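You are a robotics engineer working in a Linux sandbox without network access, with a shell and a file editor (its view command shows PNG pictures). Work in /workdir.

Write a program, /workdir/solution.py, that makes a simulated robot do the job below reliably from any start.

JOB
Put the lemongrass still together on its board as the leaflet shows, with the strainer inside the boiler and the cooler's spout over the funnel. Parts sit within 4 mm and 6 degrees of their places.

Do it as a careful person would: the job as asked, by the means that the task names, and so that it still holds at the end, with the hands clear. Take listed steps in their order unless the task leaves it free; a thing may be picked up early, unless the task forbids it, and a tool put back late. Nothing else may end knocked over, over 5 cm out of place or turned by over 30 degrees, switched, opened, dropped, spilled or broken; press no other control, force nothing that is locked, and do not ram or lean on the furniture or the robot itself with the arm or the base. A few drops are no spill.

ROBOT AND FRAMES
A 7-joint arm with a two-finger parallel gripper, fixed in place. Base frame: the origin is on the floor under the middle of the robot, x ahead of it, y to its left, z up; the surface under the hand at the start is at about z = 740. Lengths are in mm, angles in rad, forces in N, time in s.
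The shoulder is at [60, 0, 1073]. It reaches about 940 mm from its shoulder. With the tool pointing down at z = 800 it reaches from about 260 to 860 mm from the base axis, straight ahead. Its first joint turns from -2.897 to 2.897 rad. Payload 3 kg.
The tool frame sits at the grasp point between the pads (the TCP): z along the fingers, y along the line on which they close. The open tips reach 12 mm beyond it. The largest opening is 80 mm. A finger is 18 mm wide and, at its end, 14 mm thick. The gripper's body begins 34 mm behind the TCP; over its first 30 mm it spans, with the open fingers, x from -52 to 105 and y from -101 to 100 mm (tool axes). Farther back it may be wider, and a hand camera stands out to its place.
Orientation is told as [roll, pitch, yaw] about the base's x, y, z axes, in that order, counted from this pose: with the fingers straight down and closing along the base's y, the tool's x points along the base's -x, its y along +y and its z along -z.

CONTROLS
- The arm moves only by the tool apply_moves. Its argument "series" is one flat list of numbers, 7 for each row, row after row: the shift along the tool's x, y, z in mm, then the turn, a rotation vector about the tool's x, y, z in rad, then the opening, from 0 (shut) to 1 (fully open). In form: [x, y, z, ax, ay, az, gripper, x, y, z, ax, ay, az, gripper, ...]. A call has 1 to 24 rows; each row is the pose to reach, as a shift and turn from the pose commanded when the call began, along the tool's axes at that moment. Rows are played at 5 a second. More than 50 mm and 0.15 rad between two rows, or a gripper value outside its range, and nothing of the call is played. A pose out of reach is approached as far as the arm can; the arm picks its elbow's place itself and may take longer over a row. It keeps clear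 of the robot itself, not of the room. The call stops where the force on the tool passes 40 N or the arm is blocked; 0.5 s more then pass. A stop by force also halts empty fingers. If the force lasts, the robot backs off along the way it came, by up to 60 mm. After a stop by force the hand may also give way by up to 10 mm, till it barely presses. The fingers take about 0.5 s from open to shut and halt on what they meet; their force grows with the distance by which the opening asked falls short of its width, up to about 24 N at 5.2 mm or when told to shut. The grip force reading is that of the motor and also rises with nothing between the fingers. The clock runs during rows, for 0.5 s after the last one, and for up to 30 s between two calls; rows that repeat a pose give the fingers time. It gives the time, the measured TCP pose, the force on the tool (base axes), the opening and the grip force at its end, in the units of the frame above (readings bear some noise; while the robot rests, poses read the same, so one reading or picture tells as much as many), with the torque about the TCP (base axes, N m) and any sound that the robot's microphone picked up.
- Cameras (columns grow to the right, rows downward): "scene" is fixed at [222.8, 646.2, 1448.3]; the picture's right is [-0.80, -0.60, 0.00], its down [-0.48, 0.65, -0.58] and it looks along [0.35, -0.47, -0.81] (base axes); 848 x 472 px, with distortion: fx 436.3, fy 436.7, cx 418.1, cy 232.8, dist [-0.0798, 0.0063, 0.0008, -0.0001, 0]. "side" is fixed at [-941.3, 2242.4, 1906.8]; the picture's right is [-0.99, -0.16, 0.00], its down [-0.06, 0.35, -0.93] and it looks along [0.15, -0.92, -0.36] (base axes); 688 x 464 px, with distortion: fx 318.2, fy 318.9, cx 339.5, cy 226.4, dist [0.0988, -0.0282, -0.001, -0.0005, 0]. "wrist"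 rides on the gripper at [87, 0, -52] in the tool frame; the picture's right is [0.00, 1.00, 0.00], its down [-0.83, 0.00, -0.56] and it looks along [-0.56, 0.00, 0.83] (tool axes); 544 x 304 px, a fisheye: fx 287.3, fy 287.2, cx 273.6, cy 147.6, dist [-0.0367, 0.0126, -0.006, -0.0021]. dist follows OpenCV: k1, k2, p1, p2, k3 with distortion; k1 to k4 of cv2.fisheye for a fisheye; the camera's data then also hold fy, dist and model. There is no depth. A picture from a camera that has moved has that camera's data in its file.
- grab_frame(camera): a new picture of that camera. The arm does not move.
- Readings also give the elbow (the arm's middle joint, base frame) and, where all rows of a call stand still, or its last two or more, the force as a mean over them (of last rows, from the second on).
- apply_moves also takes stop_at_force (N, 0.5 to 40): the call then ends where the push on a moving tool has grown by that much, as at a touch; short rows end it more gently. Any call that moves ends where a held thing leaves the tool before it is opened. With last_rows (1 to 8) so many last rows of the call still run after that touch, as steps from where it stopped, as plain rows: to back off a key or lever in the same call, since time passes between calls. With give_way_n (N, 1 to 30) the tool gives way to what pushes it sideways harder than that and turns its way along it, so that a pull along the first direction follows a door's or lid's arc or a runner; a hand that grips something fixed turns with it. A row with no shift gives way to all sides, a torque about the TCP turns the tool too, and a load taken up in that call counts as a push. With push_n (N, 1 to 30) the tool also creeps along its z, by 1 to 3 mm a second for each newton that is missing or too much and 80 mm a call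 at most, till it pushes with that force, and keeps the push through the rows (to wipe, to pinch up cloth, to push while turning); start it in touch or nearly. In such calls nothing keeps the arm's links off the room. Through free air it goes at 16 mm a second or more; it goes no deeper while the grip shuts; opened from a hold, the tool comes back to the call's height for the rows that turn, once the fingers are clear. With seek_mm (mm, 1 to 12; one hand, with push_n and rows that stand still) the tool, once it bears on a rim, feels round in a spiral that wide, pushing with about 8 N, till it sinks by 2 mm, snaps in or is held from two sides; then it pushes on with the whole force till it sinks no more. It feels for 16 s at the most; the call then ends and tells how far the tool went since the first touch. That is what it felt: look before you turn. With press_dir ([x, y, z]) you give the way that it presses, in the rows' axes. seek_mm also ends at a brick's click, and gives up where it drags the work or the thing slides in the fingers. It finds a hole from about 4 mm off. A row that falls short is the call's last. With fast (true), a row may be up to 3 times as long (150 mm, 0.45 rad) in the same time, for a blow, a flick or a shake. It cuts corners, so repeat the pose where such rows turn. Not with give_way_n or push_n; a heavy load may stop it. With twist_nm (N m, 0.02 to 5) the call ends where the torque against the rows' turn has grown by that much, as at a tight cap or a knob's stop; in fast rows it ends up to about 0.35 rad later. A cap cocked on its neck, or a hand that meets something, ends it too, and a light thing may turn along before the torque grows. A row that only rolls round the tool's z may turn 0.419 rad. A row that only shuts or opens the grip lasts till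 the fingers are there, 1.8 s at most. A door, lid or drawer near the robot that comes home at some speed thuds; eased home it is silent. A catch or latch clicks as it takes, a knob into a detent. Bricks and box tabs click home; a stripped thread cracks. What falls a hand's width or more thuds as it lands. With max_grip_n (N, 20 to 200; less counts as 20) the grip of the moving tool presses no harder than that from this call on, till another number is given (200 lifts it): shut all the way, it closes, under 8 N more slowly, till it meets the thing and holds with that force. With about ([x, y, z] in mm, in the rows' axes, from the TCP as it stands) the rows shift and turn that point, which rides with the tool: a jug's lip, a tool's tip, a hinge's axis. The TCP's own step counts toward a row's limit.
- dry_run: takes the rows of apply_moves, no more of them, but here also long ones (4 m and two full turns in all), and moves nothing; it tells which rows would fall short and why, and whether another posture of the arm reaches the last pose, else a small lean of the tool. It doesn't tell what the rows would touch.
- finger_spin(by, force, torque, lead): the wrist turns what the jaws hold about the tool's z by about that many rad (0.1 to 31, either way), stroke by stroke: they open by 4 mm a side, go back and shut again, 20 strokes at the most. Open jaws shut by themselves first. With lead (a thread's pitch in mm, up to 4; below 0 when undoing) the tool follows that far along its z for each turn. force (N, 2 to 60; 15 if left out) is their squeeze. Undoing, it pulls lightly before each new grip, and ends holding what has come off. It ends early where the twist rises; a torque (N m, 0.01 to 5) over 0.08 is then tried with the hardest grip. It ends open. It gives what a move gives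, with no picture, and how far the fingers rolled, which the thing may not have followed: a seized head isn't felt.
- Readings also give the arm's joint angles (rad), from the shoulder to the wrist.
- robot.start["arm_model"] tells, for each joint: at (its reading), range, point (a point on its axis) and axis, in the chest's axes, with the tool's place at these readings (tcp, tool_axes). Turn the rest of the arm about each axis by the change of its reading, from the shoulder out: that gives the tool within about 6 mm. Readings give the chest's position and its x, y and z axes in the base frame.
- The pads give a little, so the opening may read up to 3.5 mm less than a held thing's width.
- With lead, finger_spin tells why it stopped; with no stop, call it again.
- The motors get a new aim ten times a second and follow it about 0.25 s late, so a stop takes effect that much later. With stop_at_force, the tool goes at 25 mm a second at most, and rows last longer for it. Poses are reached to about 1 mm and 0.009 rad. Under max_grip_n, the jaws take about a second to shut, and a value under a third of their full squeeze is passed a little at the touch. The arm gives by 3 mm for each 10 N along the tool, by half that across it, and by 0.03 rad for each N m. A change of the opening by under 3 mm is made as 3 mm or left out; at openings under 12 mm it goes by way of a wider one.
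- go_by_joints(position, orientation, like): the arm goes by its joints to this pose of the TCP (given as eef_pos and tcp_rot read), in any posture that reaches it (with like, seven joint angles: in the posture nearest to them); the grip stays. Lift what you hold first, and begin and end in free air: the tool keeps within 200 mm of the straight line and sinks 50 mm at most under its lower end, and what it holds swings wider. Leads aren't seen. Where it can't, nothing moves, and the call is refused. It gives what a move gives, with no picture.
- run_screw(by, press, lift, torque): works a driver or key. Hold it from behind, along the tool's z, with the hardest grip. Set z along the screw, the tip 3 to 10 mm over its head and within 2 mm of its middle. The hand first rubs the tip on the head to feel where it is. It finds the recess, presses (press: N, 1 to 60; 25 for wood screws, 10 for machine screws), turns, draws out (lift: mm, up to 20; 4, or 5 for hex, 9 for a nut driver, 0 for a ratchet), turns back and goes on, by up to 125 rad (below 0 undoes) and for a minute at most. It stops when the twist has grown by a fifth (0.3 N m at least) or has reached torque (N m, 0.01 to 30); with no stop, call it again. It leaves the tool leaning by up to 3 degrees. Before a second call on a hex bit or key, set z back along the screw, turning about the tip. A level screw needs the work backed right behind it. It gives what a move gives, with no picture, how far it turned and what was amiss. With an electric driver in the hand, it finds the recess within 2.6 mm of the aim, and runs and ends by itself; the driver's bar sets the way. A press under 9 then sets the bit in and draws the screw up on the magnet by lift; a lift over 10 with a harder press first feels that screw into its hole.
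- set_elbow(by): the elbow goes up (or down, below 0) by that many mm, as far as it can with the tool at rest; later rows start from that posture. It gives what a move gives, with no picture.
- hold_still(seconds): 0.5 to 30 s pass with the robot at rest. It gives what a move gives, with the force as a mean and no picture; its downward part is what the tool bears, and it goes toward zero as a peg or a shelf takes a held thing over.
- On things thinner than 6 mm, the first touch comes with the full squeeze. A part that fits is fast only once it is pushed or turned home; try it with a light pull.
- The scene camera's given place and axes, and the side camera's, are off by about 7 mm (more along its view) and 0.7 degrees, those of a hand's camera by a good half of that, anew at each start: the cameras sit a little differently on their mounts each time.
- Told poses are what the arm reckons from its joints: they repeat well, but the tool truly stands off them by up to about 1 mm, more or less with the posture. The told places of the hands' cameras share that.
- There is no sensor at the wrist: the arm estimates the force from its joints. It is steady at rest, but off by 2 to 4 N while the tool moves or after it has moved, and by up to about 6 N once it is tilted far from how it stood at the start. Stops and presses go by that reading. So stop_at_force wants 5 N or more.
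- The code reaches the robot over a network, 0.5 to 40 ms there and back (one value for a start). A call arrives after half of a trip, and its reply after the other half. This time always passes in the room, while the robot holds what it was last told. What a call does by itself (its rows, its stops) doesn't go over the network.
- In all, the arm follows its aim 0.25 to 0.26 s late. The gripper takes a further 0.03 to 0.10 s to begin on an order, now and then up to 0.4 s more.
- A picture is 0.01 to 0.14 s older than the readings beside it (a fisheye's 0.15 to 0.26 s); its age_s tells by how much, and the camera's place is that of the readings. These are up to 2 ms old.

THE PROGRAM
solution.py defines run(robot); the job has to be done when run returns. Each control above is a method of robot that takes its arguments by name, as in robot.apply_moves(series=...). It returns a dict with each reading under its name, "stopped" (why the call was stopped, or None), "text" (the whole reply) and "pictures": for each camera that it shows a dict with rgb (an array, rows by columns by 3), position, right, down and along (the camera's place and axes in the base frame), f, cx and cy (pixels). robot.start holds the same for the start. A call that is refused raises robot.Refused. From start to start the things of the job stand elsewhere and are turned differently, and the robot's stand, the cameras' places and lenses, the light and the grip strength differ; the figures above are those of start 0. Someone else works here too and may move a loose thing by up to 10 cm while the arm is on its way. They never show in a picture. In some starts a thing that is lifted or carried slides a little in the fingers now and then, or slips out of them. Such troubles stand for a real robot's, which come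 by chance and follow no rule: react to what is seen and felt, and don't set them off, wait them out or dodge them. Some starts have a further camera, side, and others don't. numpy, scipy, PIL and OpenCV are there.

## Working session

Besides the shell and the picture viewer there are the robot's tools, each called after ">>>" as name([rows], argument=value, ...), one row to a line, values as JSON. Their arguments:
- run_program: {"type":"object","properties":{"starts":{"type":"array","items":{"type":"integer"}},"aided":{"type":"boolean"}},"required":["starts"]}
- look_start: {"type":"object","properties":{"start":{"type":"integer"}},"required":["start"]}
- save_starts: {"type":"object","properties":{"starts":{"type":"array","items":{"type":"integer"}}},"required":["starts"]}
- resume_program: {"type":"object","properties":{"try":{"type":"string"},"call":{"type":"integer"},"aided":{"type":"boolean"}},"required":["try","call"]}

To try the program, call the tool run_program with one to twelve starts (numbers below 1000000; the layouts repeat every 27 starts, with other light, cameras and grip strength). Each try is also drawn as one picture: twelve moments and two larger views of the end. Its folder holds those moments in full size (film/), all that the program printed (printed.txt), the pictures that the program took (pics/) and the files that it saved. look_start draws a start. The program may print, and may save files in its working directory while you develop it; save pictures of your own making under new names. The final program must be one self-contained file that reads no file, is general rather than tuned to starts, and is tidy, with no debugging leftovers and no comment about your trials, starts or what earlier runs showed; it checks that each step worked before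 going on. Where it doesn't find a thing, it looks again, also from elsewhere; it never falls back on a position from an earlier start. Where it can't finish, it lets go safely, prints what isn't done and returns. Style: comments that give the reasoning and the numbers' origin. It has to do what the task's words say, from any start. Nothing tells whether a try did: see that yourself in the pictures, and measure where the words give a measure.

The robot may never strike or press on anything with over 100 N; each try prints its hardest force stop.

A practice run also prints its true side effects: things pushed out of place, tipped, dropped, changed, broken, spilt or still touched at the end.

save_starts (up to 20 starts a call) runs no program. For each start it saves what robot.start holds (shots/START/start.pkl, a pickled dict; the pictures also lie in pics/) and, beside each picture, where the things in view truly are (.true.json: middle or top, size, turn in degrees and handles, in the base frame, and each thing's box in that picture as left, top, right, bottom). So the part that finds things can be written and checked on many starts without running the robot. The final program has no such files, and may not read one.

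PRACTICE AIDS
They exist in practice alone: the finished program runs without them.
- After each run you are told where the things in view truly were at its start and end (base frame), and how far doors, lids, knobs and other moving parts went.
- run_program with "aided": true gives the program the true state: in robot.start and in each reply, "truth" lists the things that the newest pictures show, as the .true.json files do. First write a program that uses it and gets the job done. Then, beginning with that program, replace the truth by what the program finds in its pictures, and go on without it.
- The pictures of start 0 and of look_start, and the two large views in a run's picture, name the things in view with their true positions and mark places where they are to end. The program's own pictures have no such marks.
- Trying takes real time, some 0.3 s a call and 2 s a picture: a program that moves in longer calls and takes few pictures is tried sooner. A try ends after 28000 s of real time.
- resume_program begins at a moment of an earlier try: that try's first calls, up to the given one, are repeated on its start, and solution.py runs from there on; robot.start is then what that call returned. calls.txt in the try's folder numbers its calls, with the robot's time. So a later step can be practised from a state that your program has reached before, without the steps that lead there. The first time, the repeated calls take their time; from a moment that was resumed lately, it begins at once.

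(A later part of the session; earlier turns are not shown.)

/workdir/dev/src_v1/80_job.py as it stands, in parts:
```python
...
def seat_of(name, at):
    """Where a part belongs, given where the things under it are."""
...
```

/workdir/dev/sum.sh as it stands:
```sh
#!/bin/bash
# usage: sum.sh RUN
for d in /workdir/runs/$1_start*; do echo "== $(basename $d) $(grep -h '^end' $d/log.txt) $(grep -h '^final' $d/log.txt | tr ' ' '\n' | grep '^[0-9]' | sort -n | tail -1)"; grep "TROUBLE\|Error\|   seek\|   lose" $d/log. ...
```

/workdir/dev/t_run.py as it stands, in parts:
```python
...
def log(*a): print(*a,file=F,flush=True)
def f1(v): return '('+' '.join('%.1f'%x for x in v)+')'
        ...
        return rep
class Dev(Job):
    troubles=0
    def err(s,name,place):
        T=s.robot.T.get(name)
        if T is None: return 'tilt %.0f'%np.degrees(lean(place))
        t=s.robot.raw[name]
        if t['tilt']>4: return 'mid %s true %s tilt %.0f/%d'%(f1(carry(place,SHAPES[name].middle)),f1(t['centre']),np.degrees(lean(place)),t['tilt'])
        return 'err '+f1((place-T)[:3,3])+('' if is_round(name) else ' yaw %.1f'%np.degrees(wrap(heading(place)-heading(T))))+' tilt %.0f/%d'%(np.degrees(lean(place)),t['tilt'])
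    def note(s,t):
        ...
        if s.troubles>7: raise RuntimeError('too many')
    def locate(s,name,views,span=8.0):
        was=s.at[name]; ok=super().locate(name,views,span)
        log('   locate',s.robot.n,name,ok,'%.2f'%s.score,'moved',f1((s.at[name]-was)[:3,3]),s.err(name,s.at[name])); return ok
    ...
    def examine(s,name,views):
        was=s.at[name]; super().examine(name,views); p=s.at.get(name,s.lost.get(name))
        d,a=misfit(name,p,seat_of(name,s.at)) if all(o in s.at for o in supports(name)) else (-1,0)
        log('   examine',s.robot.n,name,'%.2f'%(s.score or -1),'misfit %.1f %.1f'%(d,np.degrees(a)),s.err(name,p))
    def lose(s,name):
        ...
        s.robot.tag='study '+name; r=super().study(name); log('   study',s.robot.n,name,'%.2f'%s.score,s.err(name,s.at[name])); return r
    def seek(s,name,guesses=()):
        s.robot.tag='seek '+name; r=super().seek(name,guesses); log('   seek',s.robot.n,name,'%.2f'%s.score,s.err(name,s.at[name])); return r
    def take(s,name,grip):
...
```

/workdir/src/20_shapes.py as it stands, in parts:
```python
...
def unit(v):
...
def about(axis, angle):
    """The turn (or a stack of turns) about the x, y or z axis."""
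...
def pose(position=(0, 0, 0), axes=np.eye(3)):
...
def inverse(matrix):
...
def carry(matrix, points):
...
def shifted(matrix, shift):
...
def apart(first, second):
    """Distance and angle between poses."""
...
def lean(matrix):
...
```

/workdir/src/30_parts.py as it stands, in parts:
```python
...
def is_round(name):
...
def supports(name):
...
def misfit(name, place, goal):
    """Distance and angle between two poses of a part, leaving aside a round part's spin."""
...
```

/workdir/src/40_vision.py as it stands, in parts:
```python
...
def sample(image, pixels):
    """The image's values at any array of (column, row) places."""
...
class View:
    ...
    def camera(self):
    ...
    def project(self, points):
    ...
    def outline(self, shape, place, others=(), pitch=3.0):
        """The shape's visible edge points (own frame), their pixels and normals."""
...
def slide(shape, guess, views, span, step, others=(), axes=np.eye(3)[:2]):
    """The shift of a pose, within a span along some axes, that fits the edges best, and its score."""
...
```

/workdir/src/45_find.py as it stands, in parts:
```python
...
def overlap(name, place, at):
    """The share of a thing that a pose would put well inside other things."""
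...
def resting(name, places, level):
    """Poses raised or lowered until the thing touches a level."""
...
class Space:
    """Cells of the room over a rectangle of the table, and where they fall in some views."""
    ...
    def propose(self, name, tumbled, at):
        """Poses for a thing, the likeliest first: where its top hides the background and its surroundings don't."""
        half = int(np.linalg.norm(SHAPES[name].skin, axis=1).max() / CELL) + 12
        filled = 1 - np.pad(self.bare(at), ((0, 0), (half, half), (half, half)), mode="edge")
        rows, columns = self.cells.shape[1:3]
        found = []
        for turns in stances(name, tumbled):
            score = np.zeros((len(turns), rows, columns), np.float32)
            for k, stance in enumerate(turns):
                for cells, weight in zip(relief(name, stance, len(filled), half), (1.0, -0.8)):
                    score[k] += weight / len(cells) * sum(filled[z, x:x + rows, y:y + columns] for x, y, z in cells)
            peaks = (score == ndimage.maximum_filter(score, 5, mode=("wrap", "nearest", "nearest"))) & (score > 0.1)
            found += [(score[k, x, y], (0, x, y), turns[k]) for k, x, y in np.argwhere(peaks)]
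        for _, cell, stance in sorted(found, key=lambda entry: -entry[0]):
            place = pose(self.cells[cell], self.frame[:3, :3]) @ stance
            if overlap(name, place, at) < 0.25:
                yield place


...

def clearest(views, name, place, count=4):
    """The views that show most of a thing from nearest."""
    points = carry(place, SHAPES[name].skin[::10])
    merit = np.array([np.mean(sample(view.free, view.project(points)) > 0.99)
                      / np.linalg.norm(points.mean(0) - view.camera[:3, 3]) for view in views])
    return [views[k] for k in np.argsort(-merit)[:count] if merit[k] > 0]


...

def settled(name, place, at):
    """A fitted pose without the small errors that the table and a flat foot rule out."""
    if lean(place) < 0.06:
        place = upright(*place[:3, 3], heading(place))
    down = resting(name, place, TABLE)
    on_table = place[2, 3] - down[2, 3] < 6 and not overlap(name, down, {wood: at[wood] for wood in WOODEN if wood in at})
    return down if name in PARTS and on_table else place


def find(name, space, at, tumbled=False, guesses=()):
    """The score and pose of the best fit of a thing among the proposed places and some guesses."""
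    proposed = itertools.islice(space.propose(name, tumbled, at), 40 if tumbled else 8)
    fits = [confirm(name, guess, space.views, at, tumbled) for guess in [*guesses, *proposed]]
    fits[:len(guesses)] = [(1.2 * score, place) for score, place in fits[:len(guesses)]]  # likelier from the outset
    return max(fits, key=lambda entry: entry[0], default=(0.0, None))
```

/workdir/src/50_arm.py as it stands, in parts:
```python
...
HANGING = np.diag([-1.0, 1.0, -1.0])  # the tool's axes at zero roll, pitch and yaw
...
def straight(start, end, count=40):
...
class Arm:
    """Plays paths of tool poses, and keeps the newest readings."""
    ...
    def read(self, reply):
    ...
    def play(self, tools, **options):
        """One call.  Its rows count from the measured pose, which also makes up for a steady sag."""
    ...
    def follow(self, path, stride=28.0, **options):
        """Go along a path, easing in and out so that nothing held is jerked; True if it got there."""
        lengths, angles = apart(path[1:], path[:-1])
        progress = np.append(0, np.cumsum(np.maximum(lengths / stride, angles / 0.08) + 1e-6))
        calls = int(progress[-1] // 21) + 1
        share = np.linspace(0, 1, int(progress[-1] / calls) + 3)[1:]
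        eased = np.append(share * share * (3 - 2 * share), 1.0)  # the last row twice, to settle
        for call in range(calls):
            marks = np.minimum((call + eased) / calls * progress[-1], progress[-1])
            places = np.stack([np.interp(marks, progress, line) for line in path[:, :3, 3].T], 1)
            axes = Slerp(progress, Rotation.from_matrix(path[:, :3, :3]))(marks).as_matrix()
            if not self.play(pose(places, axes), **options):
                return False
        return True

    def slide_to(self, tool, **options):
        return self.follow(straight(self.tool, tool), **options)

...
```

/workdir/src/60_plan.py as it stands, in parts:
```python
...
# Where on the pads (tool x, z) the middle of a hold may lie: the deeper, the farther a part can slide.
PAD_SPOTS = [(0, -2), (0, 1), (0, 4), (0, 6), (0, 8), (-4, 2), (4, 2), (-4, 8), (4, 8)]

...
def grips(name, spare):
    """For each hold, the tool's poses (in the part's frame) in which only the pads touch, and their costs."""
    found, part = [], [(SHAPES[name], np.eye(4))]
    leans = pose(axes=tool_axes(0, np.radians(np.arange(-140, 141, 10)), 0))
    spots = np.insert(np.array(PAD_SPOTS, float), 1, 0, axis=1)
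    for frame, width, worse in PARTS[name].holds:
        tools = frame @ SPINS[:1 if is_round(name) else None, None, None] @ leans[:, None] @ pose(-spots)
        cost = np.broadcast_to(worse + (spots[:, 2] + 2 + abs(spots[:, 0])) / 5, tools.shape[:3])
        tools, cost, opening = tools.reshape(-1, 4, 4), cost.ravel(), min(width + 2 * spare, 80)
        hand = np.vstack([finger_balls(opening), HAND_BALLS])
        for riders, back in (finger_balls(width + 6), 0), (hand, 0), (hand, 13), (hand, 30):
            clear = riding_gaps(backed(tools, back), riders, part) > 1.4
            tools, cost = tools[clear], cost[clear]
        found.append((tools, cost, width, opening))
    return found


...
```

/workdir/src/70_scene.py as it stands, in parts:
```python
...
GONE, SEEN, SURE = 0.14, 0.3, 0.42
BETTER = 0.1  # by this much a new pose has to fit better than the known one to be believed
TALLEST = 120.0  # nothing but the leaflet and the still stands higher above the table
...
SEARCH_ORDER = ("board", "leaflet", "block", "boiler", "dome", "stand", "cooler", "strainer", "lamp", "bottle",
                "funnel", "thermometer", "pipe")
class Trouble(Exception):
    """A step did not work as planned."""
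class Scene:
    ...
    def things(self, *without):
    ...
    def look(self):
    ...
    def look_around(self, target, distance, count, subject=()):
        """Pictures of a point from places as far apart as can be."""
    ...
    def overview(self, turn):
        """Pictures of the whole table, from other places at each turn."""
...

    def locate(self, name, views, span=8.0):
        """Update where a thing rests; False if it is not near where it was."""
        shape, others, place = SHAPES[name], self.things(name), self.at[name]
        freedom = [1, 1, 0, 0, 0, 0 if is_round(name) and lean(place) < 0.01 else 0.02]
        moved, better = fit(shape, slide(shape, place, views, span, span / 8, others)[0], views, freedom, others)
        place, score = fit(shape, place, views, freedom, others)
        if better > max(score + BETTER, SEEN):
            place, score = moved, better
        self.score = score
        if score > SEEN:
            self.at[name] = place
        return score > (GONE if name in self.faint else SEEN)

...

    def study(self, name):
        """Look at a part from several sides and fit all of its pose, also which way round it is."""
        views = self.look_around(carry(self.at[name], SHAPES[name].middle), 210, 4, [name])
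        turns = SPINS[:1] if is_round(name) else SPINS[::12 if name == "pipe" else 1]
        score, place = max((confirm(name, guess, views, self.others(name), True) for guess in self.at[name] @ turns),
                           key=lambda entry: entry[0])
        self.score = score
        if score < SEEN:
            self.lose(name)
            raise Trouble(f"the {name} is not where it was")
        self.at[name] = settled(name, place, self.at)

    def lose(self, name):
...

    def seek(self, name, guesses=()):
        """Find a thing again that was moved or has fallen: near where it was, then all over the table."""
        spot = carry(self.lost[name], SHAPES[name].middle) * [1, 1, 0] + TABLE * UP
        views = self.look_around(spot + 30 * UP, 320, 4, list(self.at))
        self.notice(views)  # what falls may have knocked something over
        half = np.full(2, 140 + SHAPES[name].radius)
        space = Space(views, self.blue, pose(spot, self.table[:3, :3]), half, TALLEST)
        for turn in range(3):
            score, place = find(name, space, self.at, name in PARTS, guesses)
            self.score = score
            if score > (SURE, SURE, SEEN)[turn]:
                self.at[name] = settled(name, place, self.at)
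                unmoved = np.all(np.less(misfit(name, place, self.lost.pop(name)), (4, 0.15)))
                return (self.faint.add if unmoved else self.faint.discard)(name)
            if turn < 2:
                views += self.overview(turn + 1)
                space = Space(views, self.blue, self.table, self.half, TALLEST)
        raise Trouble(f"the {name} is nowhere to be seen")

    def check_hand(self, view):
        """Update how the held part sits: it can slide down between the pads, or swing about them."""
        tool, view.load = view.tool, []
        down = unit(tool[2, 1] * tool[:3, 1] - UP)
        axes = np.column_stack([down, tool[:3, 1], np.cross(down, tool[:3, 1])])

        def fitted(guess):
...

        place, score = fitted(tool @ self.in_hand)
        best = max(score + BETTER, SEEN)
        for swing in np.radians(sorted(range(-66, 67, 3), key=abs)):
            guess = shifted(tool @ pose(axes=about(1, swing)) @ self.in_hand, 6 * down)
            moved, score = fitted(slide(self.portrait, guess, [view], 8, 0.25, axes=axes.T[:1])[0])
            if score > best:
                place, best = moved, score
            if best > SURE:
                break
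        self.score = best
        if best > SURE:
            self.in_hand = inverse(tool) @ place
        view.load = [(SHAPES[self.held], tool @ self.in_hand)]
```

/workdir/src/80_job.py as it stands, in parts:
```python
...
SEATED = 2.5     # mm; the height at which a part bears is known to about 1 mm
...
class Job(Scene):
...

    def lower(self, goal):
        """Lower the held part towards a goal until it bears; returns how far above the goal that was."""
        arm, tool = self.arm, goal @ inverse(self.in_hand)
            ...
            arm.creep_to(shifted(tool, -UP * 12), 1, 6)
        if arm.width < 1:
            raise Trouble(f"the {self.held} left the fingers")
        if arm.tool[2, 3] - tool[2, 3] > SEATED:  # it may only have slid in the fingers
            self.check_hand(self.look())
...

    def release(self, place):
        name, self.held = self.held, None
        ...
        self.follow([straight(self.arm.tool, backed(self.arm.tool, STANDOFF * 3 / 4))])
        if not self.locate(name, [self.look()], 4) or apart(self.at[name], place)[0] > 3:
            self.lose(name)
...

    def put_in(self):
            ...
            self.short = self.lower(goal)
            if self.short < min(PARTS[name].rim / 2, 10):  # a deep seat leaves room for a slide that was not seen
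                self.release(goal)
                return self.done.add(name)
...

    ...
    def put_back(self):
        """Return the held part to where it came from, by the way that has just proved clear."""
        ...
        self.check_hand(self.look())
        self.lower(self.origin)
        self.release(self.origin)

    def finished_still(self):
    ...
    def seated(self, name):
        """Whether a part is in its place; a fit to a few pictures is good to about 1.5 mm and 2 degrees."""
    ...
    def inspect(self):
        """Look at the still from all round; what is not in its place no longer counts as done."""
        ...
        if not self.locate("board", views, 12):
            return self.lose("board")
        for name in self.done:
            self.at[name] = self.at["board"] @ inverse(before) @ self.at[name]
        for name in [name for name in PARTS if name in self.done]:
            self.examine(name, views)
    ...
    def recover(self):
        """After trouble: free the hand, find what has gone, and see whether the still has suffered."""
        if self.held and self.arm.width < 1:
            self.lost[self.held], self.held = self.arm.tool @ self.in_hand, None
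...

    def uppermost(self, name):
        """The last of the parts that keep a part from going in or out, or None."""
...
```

View /workdir/viz/a.jpg

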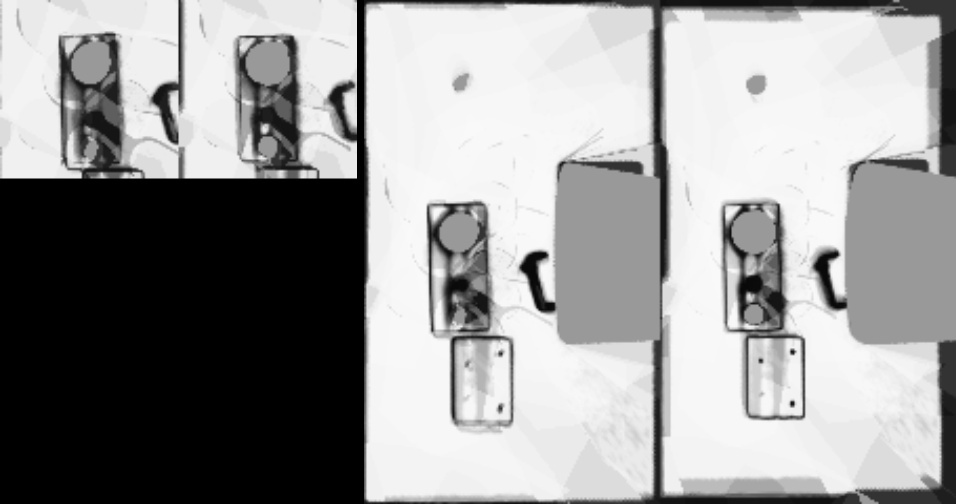

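```bash
cd /workdir && cat > dev/ed.py <<'E'
def sub(p,a,b,n=1):
    p='/workdir/'+p; s=open(p).read(); assert s.count(a)==n,(p,a,s.count(a)); open(p,'w').write(s.replace(a,b))
def between(p,a,b,new):
    p='/workdir/'+p; s=open(p).read(); i=s.index(a); j=s.index(b,i) if b else len(s); open(p,'w').write(s[:i]+new+s[j:])
E
cd dev; python3 - <<'E'
from ed import *
p='src/60_plan.py'
sub(p,'PAD_SPOTS = [(0, -2), (0, 1), (0, 4), (0, 6), (0, 8), (-4, 2), (4, 2), (-4, 8), (4, 8)]','PAD_SPOTS = [(0, -2), (0, 2.5), (0, 4.5), (0, 6.5), (0, 8), (-4, 2.5), (4, 2.5), (-4, 8), (4, 8)]')
sub(p,'''        cost = np.broadcast_to(worse + (spots[:, 2] + 2 + abs(spots[:, 0])) / 5, tools.shape[:3])
        tools, cost, opening = tools.reshape(-1, 4, 4), cost.ravel(), min(width + 2 * spare, 80)
''','''        cost = np.broadcast_to(worse + (spots[:, 2] + 2 + abs(spots[:, 0])) / 5, tools.shape[:3])
        # The pads' flat ends some 4 mm behind the TCP; a band that lies across them there is rolled out.
        firm = np.broadcast_to((abs(leans[:, 2, 2, None]) > 0.8) | (spots[:, 2] > 0), cost.shape)
        tools, cost, opening = tools[firm], cost[firm], min(width + 2 * spare, 80)
''')
p='src/50_arm.py'
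sub(p,'''            if not self.play(pose(places, axes), **options):
                return False
''','''            rows = pose(places, axes)
            if not self.play(rows, **options) and not self.catch_up(rows[-1]):
                return False
''')
sub(p,'''    def slide_to(self''','''    def catch_up(self, tool):
        """Close the small gap that a changing sag can leave at the end of a call."""
        distance, angle = apart(self.tool, tool)
        return not self.stopped and distance < 15 and angle < 0.12 and self.play(straight(self.tool, tool, 4)[[1, 2, 3, 3]])

    def slide_to(self''')
p='src/45_find.py'
sub(p,'''        """Poses for a thing, the likeliest first: where its top hides the background and its surroundings don't."""''','''        """Scores and poses, the best first: where a thing's top hides the background and its surroundings don't."""''')
sub(p,'''        for _, cell, stance in sorted(found''','''        for score, cell, stance in sorted(found''')
sub(p,'''                yield place
''','''                yield score, place
''')
between(p,'def clearest(','def settled(','''def clearest(views, name, place, others, least=0.0):
    """Up to four views that show most of a thing's outline, and at least that share of the thing."""
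    points = carry(place, SHAPES[name].skin[::10])
    shares = [np.mean(sample(view.free, view.project(points)) > 0.99) for view in views]
    sizes = [share / np.linalg.norm(points.mean(0) - view.camera[:3, 3]) for share, view in zip(shares, views)]
    views = [views[k] for k in np.argsort(sizes)[-7:] if shares[k] > least]
    counts = [len(view.outline(SHAPES[name], place, others, pitch=6.0)[0]) for view in views]
    best = np.argsort(counts)[-4:]
    return [views[k] for k in best] if sum(counts[k] for k in best) > 12 + 6 * len(best) else []  # not mere slivers


def confirm(name, guess, views, at, tumbled):
    """Fit a rough pose to the edges; returns the score and the pose."""
    shape, others = SHAPES[name], [(SHAPES[other], at[other]) for other in at]
    views = clearest(views, name, guess, others)
    if not views:
        return 0.0, guess
    span = 24 if name == "leaflet" else 12
    place, _ = slide(shape, guess, views, span, span / 8, others)
    tipping = 0.15 * tumbled
    freedom = [4, 4, 4 * (name in PARTS), tipping, tipping, 0.15 * (tumbled or not is_round(name))]
    place, score = fit(shape, place, views, freedom, others, reaches=(6, 4, 3, 2, 1.5))
    return score * (overlap(name, place, at) < 0.15), place


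''')
between(p,'def find(',None,'''def find(name, space, at, tumbled=False, guesses=(), barred=()):
    """The score and pose of a thing's best fit among some guesses and the places that a space proposes.

    barred: spots that have been looked at closely before.
    """
    fresh = (entry for entry in itertools.chain([(0.7, guess) for guess in guesses], space.propose(name, tumbled, at))
             if all(np.linalg.norm(carry(entry[1], SHAPES[name].middle) - spot) > 40 for spot in barred))
    fits = [(likely, *confirm(name, guess, space.views, at, tumbled))
            for likely, guess in itertools.islice(fresh, 40 if tumbled else 8)]
    return max(fits, key=lambda entry: entry[1] * (1 + entry[0]), default=(0, 0.0, None))[1:]
''')
p='src/70_scene.py'
between(p,'    def locate(self','    def study','''    def locate(self, name, views, span=8.0, least=SEEN):
        """Update where a thing rests; False if it is not near where it was."""
        shape, others, place = SHAPES[name], self.things(name), self.at[name]
        freedom = [1, 1, 0, 0, 0, 0 if is_round(name) and lean(place) < 0.01 else 0.02]
        moved, better = fit(shape, slide(shape, place, views, span, span / 8, others)[0], views, freedom, others)
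        place, score = fit(shape, place, views, freedom, others)
        if better > max(score + BETTER, SEEN):
            place, score = moved, better
        self.score = score
        if score > SEEN:
            self.at[name] = place
        return score > (GONE if name in self.faint else least)

    def score_in_place(self, name, views):
        """How well a thing fits where it is known to be; NaN if too little of it is in view."""
        place, others = self.at[name], self.things(name)
        views = clearest(views, name, place, others, least=0.6)
        return fit(SHAPES[name], place, views, [1, 1, 0, 0, 0, 0], others, reaches=(2, 1.5))[1] if views else np.nan

    def notice(self, views):
        """Count the loose things as lost that the views should show and don't."""
        for name in sorted(set(self.at) - self.done - self.faint - {"leaflet", "block"}):
            if self.score_in_place(name, views) < GONE:
                self.lose(name)

    def examine(self, name, views):
        """True if a part of the still is seen unmoved; else update its pose, or count it as lost."""
        score = self.score = self.score_in_place(name, views)
        better, moved = confirm(name, self.at[name], views, self.others(name), True)
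        if better > max(score + 1.5 * BETTER, SURE):
            self.at[name] = moved
            return False
        if score < GONE and name not in self.faint:
            self.lose(name)
        return score > SEEN

''')
between(p,'    def seek(self','    def check_hand','''    def seek(self, name, views, guesses):
        """Find a thing that was moved or has fallen: the whole table's views name a spot, a close look decides."""
        shape, tried, best = SHAPES[name], [], (0.0, None)
        for turn in range(1, 7):
            space = Space(views, self.blue, self.table, self.half, TALLEST)
            _, place = find(name, space, self.at, name in PARTS, guesses, tried)
            if place is not None:
                tried.append(carry(place, shape.middle))
                close = self.look_around(tried[-1], 180 + 0.7 * shape.radius, 4)
                spot = pose((*tried[-1][:2], TABLE), self.table[:3, :3])
                space = Space(close, self.blue, spot, np.full(2, 60 + shape.radius), TALLEST)
                best = max(best, find(name, space, self.at, name in PARTS, [place]), key=lambda entry: entry[0])
                views = views + close
            self.score = best[0]
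            if best[0] > (SURE if turn < 3 else SEEN):
                self.at[name] = settled(name, best[1], self.at)
                unmoved = np.all(np.less(misfit(name, best[1], self.lost.pop(name)), (4, 0.15)))
                return (self.faint.add if unmoved else self.faint.discard)(name)
            views = views + self.overview(turn)
        raise Trouble(f"the {name} is nowhere to be seen")

''')
between(p,'        place, score = fitted(tool @ self.in_hand)',None,'''        place, score = fitted(tool @ self.in_hand)
        best = max(score + BETTER, SEEN)
        # A swing ends, at the latest, with the part's middle under the pads.
        sink, _, aside = (carry(place, self.portrait.middle) - tool[:3, 3]) @ axes
        for swing in np.linspace(0, np.arctan2(aside, sink) * (abs(aside) > 12), 30):
            guess = shifted(tool @ pose(axes=about(1, swing)) @ self.in_hand, 6 * down)
            moved, score = fitted(slide(self.portrait, guess, [view], 8, 0.25, axes=axes.T[:1])[0])
            if score - BETTER * (swing != 0) > best:
                place, best = moved, score
            if best > SURE or abs(aside) <= 12:
                break
        self.score = best
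        if best > SURE:
            self.in_hand = inverse(tool) @ place
        view.load = [(SHAPES[self.held], tool @ self.in_hand)]
''')
p='src/80_job.py'
sub(p,'''        if not self.locate(name, [self.look()], 4) or apart(self.at[name], place)[0] > 3:''','''        if not self.locate(name, [self.look()], 4, GONE) or apart(self.at[name], place)[0] > 3:''')
sub(p,'''        if arm.width < 1:
            raise Trouble(f"the {self.held} left the fingers")
''','''        if self.dropped():
            raise Trouble(f"the {self.held} left the fingers")
''')
sub(p,'''    def lower(self, goal):''','''    def dropped(self):
        return "left the tool" in (self.arm.stopped or "") or self.arm.width < max(self.grip.width - 7, 1)

    def lower(self, goal):''')
sub(p,'if self.held and self.arm.width < 1:','if self.held and self.dropped():')
sub(p,'''            if self.short < min(PARTS[name].rim / 2, 10):  # a deep seat leaves room for a slide that was not seen
''','''            if self.short < -SEATED - 1:
                break  # it went past its seat, so it is not held as it was thought to be
            if self.short < min(PARTS[name].rim / 2, 10):  # a deep seat leaves room for a slide that was not seen
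''')
sub(p,'''        self.lower(self.origin)
        self.release(self.origin)
''','''        level = carry(self.origin, SHAPES[self.held].skin)[:, 2].min()
        place = resting(self.held, self.trail[0] @ self.in_hand, level)
        self.lower(place)
        self.release(place)
''')
between(p,'        for name in [name for name in PARTS if name in self.done]:','    def uppermost','''        sound = set()  # what carries a part that is unmoved is in its place too, however little of it shows
        for name in reversed(PARTS):
            if name in self.done and (name in sound or self.examine(name, views)):
                sound.update((name, *supports(name)))
        for name in PARTS:
            if name in self.done - sound and not self.seated(name):
                self.done.discard(name)
        return views

    def recover(self):
        """After trouble: free the hand, find what has gone, and see whether the still has suffered."""
        if self.held and self.dropped():
            self.lost[self.held], self.held = self.arm.tool @ self.in_hand, None
        elif self.held:
            self.put_back()
        views = self.overview(0)
        self.notice(views)
        if self.done and "board" in self.at:
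            views += self.inspect()
        while self.lost:
            name = min(self.lost, key=SEARCH_ORDER.index)
            last, fits = self.lost[name], name in PARTS and all(other in self.at for other in supports(name))
            self.seek(name, views, [last, seat_of(name, self.at)] if fits else [last])
            if name == "board" and self.done:
                for part in self.done:
                    self.at[part] = self.at["board"] @ inverse(last) @ self.at[part]
                self.inspect()
        for name in PARTS:  # it may have fallen into its place
            if name not in self.done and self.seated(name):
                self.done.add(name)

''')
sub(p,'''            return self.lose("board")
''','''            self.lose("board")
            return views
''')
p='dev/t_run.py'
sub(p,"was=s.at[name]; super().examine(name,views); p=","was=s.at[name]; ok=super().examine(name,views); p=")
sub(p,"'%.2f'%(s.score or -1),'misfit %.1f %.1f'%(d,np.degrees(a)),s.err(name,p))","ok,'%.2f'%s.score,'misfit %.1f %.1f'%(d,np.degrees(a)),s.err(name,p)); return ok")
sub(p,'''    def locate(s,name,views,span=8.0):
        was=s.at[name]; ok=super().locate(name,views,span)''','''    def locate(s,name,*a):
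        was=s.at[name]; ok=super().locate(name,*a)''')
sub(p,'''    def seek(s,name,guesses=()):
        s.robot.tag='seek '+name; r=super().seek(name,guesses)''','''    def seek(s,name,*a):
        s.robot.tag='seek '+name; r=super().seek(name,*a)''')
sub(p,'class Dev(Job):','''_catch=Arm.catch_up
def catch(s,tool):
    if not s.stopped: log('      catch up','%.1f %.3f'%apart(s.tool,tool),f1(s.joints))
    return _catch(s,tool)
Arm.catch_up=catch
class Dev(Job):''')
E
python3 - <<'E'
import sys; sys.path.insert(0,'/workdir/dev')
from lib import *
# sign of the swing: the middle has to move towards hanging
tool=pose((0,0,0),HANGING); down=unit(tool[2,1]*tool[:3,1]-UP); axes=np.column_stack([down,tool[:3,1],np.cross(down,tool[:3,1])])
m=np.array([30.,0,10]); sink,_,aside=carry(tool,m)@axes; print(carry(tool@pose(axes=about(1,np.arctan2(aside,sink))),m))
E
grep -n "def viewpoints" -A10 ../src/70_scene.py | grep -n subject; ./build.sh dev/t_run.py
```

```text
[ 6.66133815e-16  0.00000000e+00 -3.16227766e+01]
1:94:    def viewpoints(self, target, distance, subject):
7:100-        sight = gaps(np.linspace(target + 30 * unit(eyes - target), eyes, 30, axis=1), 0.0, self.things(*subject))
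11:104-    def look_around(self, target, distance, count, subject=()):
1718 solution.py
```

>>> run_program(starts=[1,12,10,19,23,24], aided=true)

```text
start 1: the program ran to its end; ended at 806 s after 404 calls; force stops 0; side effects: none; picture: runs/018_start1/film.png
truly, at the start (base frame, mm): still board middle [621.0, 244.0, 799.0], turned -121.0 degrees; spirit lamp middle [372.0, 233.0, 758.0], turned -63.0 degrees; black pot stand middle [302.0, 337.0, 764.0], turned 102.0 degrees; copper boiler middle [452.0, 416.0, 780.0], turned 21.0 degrees; lemongrass strainer middle [218.0, 566.0, 771.0], turned -130.0 degrees; copper dome middle [499.0, 642.0, 781.0], turned -93.0 degrees; amber bottle middle [723.0, 36.0, 769.0], turned 168.0 degrees; small funnel middle [901.0, 231.0, 758.0], turned -153.0 degrees; copper cooler middle [832.0, -111.0, 791.0], turned -55.0 degrees; copper pipe middle [889.0, 97.0, 773.0], turned -48.0 degrees; thermometer middle [771.0, 184.0, 756.0], turned 74.0 degrees
truly, at the end (base frame, mm): still board middle [621.0, 244.0, 799.0], turned -121.0 degrees; black pot stand middle [665.0, 318.0, 782.0], turned 102.0 degrees; copper boiler middle [665.0, 318.0, 839.0], turned 21.0 degrees; copper dome middle [664.0, 318.0, 902.0], turned -94.0 degrees; amber bottle middle [563.0, 147.0, 787.0], turned 113.0 degrees; small funnel middle [563.0, 147.0, 819.0], turned 87.0 degrees; copper cooler middle [587.0, 190.0, 891.0], turned -122.0 degrees; copper pipe middle [631.0, 263.0, 958.0], turned -121.0 degrees; thermometer middle [653.0, 299.0, 991.0], turned 88.0 degrees
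10 2

start 12: the program did not end by itself; ended at 71 s after 38 calls; force stops 0; side effects: none; picture: runs/018_start12/film.png
truly, at the start (base frame, mm): still board middle [506.0, 315.0, 799.0], turned -43.0 degrees; spirit lamp middle [525.0, 546.0, 758.0], turned 43.0 degrees; black pot stand middle [210.0, 452.0, 764.0], turned 178.0 degrees; copper boiler middle [367.0, 496.0, 780.0], turned -49.0 degrees; lemongrass strainer middle [309.0, 329.0, 771.0], turned -163.0 degrees; copper dome middle [346.0, 717.0, 781.0], turned 108.0 degrees; amber bottle middle [436.0, 149.0, 769.0], turned -177.0 degrees; small funnel middle [601.0, 377.0, 758.0], turned -24.0 degrees; copper cooler middle [385.0, 243.0, 791.0], turned 135.0 degrees; copper pipe middle [652.0, 30.0, 769.0], turned -173.0 degrees; thermometer middle [656.0, 432.0, 756.0], turned 107.0 degrees; drilled block middle [732.0, 166.0, 748.0], turned -45.0 degrees
truly, at the end (base frame, mm): still board middle [506.0, 315.0, 799.0], turned -43.0 degrees; spirit lamp middle [525.0, 546.0, 758.0], turned 43.0 degrees; black pot stand middle [210.0, 452.0, 764.0], turned 178.0 degrees; copper boiler middle [367.0, 496.0, 780.0], turned -49.0 degrees; lemongrass strainer middle [309.0, 329.0, 771.0], turned -163.0 degrees; copper dome middle [346.0, 717.0, 781.0], turned 108.0 degrees; amber bottle middle [436.0, 149.0, 769.0], turned -177.0 degrees; small funnel middle [601.0, 377.0, 758.0], turned -24.0 degrees; copper cooler middle [385.0, 243.0, 791.0], turned 135.0 degrees; copper pipe middle [652.0, 30.0, 769.0], turned -173.0 degrees; thermometer middle [656.0, 432.0, 756.0], turned 107.0 degrees; drilled block middle [732.0, 166.0, 748.0], turned -45.0 degrees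; leaflet middle [722.0, 586.0, 873.0], turned -44.0 degrees

start 10: the program ran to its end; ended at 574 s after 306 calls; force stops 0; side effects: none; picture: runs/018_start10/film.png
truly, at the start (base frame, mm): still board middle [491.0, 418.0, 799.0], turned -142.0 degrees; spirit lamp middle [336.0, 435.0, 758.0], turned -45.0 degrees; black pot stand middle [362.0, 554.0, 764.0], turned -38.0 degrees; copper boiler middle [453.0, 651.0, 780.0], turned 51.0 degrees; lemongrass strainer middle [245.0, 502.0, 771.0], turned -8.0 degrees; copper dome middle [301.0, 707.0, 781.0], turned 124.0 degrees; amber bottle middle [574.0, 271.0, 769.0], turned -18.0 degrees; small funnel middle [637.0, 334.0, 758.0], turned -93.0 degrees; copper cooler middle [663.0, 136.0, 791.0], turned -134.0 degrees; copper pipe middle [770.0, 383.0, 769.0], turned 136.0 degrees; thermometer middle [695.0, 497.0, 756.0], turned 52.0 degrees
truly, at the end (base frame, mm): still board middle [491.0, 418.0, 799.0], turned -142.0 degrees; spirit lamp middle [558.0, 470.0, 776.0], turned 23.0 degrees; black pot stand middle [557.0, 470.0, 782.0], turned -106.0 degrees; copper boiler middle [558.0, 469.0, 839.0], turned 44.0 degrees; lemongrass strainer middle [558.0, 469.0, 870.0], turned -15.0 degrees; copper dome middle [558.0, 470.0, 902.0], turned 117.0 degrees; amber bottle middle [402.0, 348.0, 787.0], turned -130.0 degrees; small funnel middle [402.0, 347.0, 819.0], turned -145.0 degrees; copper cooler middle [441.0, 379.0, 891.0], turned -141.0 degrees; copper pipe middle [508.0, 432.0, 958.0], turned -142.0 degrees; thermometer middle [540.0, 457.0, 991.0], turned 43.0 degrees
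10 0

start 19: the program ran to its end; ended at 579 s after 305 calls; force stops 0; side effects: none; picture: runs/018_start19/film.png
truly, at the start (base frame, mm): still board middle [558.0, 323.0, 799.0], turned -50.0 degrees; spirit lamp middle [292.0, 391.0, 758.0], turned -96.0 degrees; black pot stand middle [245.0, 508.0, 764.0], turned 37.0 degrees; copper boiler middle [393.0, 609.0, 780.0], turned 22.0 degrees; lemongrass strainer middle [174.0, 701.0, 771.0], turned -62.0 degrees; copper dome middle [323.0, 795.0, 781.0], turned -72.0 degrees; amber bottle middle [735.0, 423.0, 769.0], turned 8.0 degrees; small funnel middle [595.0, 483.0, 758.0], turned -140.0 degrees; copper cooler middle [426.0, 191.0, 791.0], turned -106.0 degrees; copper pipe middle [742.0, 29.0, 769.0], turned 91.0 degrees; thermometer middle [770.0, 366.0, 756.0], turned -42.0 degrees
truly, at the end (base frame, mm): still board middle [558.0, 323.0, 799.0], turned -50.0 degrees; spirit lamp middle [503.0, 388.0, 776.0], turned -85.0 degrees; black pot stand middle [502.0, 388.0, 782.0], turned 30.0 degrees; copper boiler middle [502.0, 388.0, 839.0], turned 17.0 degrees; lemongrass strainer middle [501.0, 388.0, 870.0], turned -66.0 degrees; copper dome middle [502.0, 389.0, 902.0], turned -62.0 degrees; amber bottle middle [630.0, 238.0, 787.0], turned 34.0 degrees; small funnel middle [631.0, 238.0, 819.0], turned 156.0 degrees; copper cooler middle [599.0, 275.0, 891.0], turned -47.0 degrees; copper pipe middle [542.0, 340.0, 958.0], turned -50.0 degrees; thermometer middle [515.0, 372.0, 991.0], turned -3.0 degrees
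10 0

start 23: the program ran to its end; ended at 503 s after 288 calls; force stops 0; side effects: none; picture: runs/018_start23/film.png
truly, at the start (base frame, mm): still board middle [608.0, 135.0, 799.0], turned -85.0 degrees; spirit lamp middle [495.0, 416.0, 758.0], turned 146.0 degrees; black pot stand middle [441.0, 219.0, 764.0], turned 134.0 degrees; copper boiler middle [651.0, 377.0, 780.0], turned 77.0 degrees; lemongrass strainer middle [391.0, 503.0, 771.0], turned 25.0 degrees; copper dome middle [507.0, 578.0, 781.0], turned -30.0 degrees; amber bottle middle [422.0, 96.0, 769.0], turned 46.0 degrees; small funnel middle [760.0, -112.0, 758.0], turned -65.0 degrees; copper cooler middle [453.0, -251.0, 791.0], turned -144.0 degrees; copper pipe middle [460.0, -119.0, 769.0], turned -60.0 degrees; thermometer middle [774.0, -180.0, 756.0], turned 41.0 degrees
truly, at the end (base frame, mm): still board middle [608.0, 135.0, 799.0], turned -85.0 degrees; spirit lamp middle [600.0, 219.0, 776.0], turned 166.0 degrees; black pot stand middle [599.0, 221.0, 782.0], turned 139.0 degrees; copper boiler middle [600.0, 221.0, 839.0], turned 83.0 degrees; lemongrass strainer middle [600.0, 222.0, 870.0], turned 16.0 degrees; copper dome middle [599.0, 221.0, 902.0], turned -24.0 degrees; amber bottle middle [618.0, 23.0, 787.0], turned 22.0 degrees; small funnel middle [619.0, 23.0, 819.0], turned -89.0 degrees; copper cooler middle [613.0, 72.0, 891.0], turned -84.0 degrees; copper pipe middle [604.0, 158.0, 958.0], turned -85.0 degrees; thermometer middle [601.0, 199.0, 991.0], turned 46.0 degrees
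10 0

start 24: the program ran to its end; ended at 2674 s after 1408 calls; force stops 1, the hardest at 40 N; side effects: none; picture: runs/018_start24/film.png
truly, at the start (base frame, mm): still board middle [517.0, 308.0, 799.0], turned 152.0 degrees; spirit lamp middle [430.0, 593.0, 758.0], turned -66.0 degrees; black pot stand middle [241.0, 566.0, 764.0], turned 150.0 degrees; copper boiler middle [566.0, 535.0, 780.0], turned -147.0 degrees; lemongrass strainer middle [356.0, 667.0, 771.0], turned 142.0 degrees; copper dome middle [481.0, 712.0, 781.0], turned -88.0 degrees; amber bottle middle [663.0, 135.0, 769.0], turned -54.0 degrees; small funnel middle [646.0, 393.0, 758.0], turned -16.0 degrees; copper cooler middle [804.0, 27.0, 791.0], turned 37.0 degrees; copper pipe middle [770.0, 420.0, 769.0], turned -17.0 degrees; thermometer middle [751.0, 306.0, 756.0], turned -71.0 degrees
truly, at the end (base frame, mm): still board middle [517.0, 308.0, 799.0], turned 152.0 degrees; spirit lamp middle [592.0, 268.0, 776.0], turned -49.0 degrees; black pot stand middle [267.0, 514.0, 764.0], turned 151.0 degrees; copper boiler middle [566.0, 535.0, 780.0], turned -147.0 degrees; lemongrass strainer middle [202.0, 691.0, 771.0], turned 150.0 degrees; copper dome middle [481.0, 712.0, 781.0], turned -88.0 degrees; amber bottle middle [663.0, 135.0, 769.0], turned -54.0 degrees; small funnel middle [646.0, 393.0, 758.0], turned -16.0 degrees; copper cooler middle [804.0, 27.0, 791.0], turned 37.0 degrees; copper pipe middle [770.0, 420.0, 769.0], turned -17.0 degrees; thermometer middle [751.0, 306.0, 756.0], turned -71.0 degrees
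1 2
```

```bash
/workdir/dev/sum.sh 018; grep -h "catch up" /workdir/runs/018*/log.txt
```

```text
== 018_start1 end 10 t 805.8 cpu 100 1.5
TROUBLE 111  4: the held thing left the tool; the  (450.8 415.8 840.8)
   seek 147 boiler 0.62 err (0.0 0.4 0.0) tilt 0/0
TROUBLE 222  6: the held thing left the tool; the  (651.3 95.9 826.2)
   seek 263 bottle 0.51 err (0.1 0.9 0.0) tilt 0/0
== 018_start10 end 10 t 574.3 cpu 65 1.4
== 018_start12  
== 018_start19 end 10 t 579.4 cpu 62 1.4
== 018_start23 end 10 t 503.4 cpu 58 2.1
== 018_start24 end 1 t 2673.6 cpu 202 447.9
   lose 65 stand err (-25.4 52.1 -0.4) tilt 0/0
TROUBLE 67 the stand could not be taken: things are not where they were (253.3 611.0 857.4)
   seek 125 stand 0.71 err (0.3 1.1 48.2) tilt 180/0
   lose 219 strainer err (0.5 0.9 0.0) tilt 0/0
TROUBLE 221 the strainer could not be taken: things are not where they were (219.7 708.7 876.0)
   seek 259 strainer 0.71 err (0.7 1.5 0.0) tilt 0/0
```

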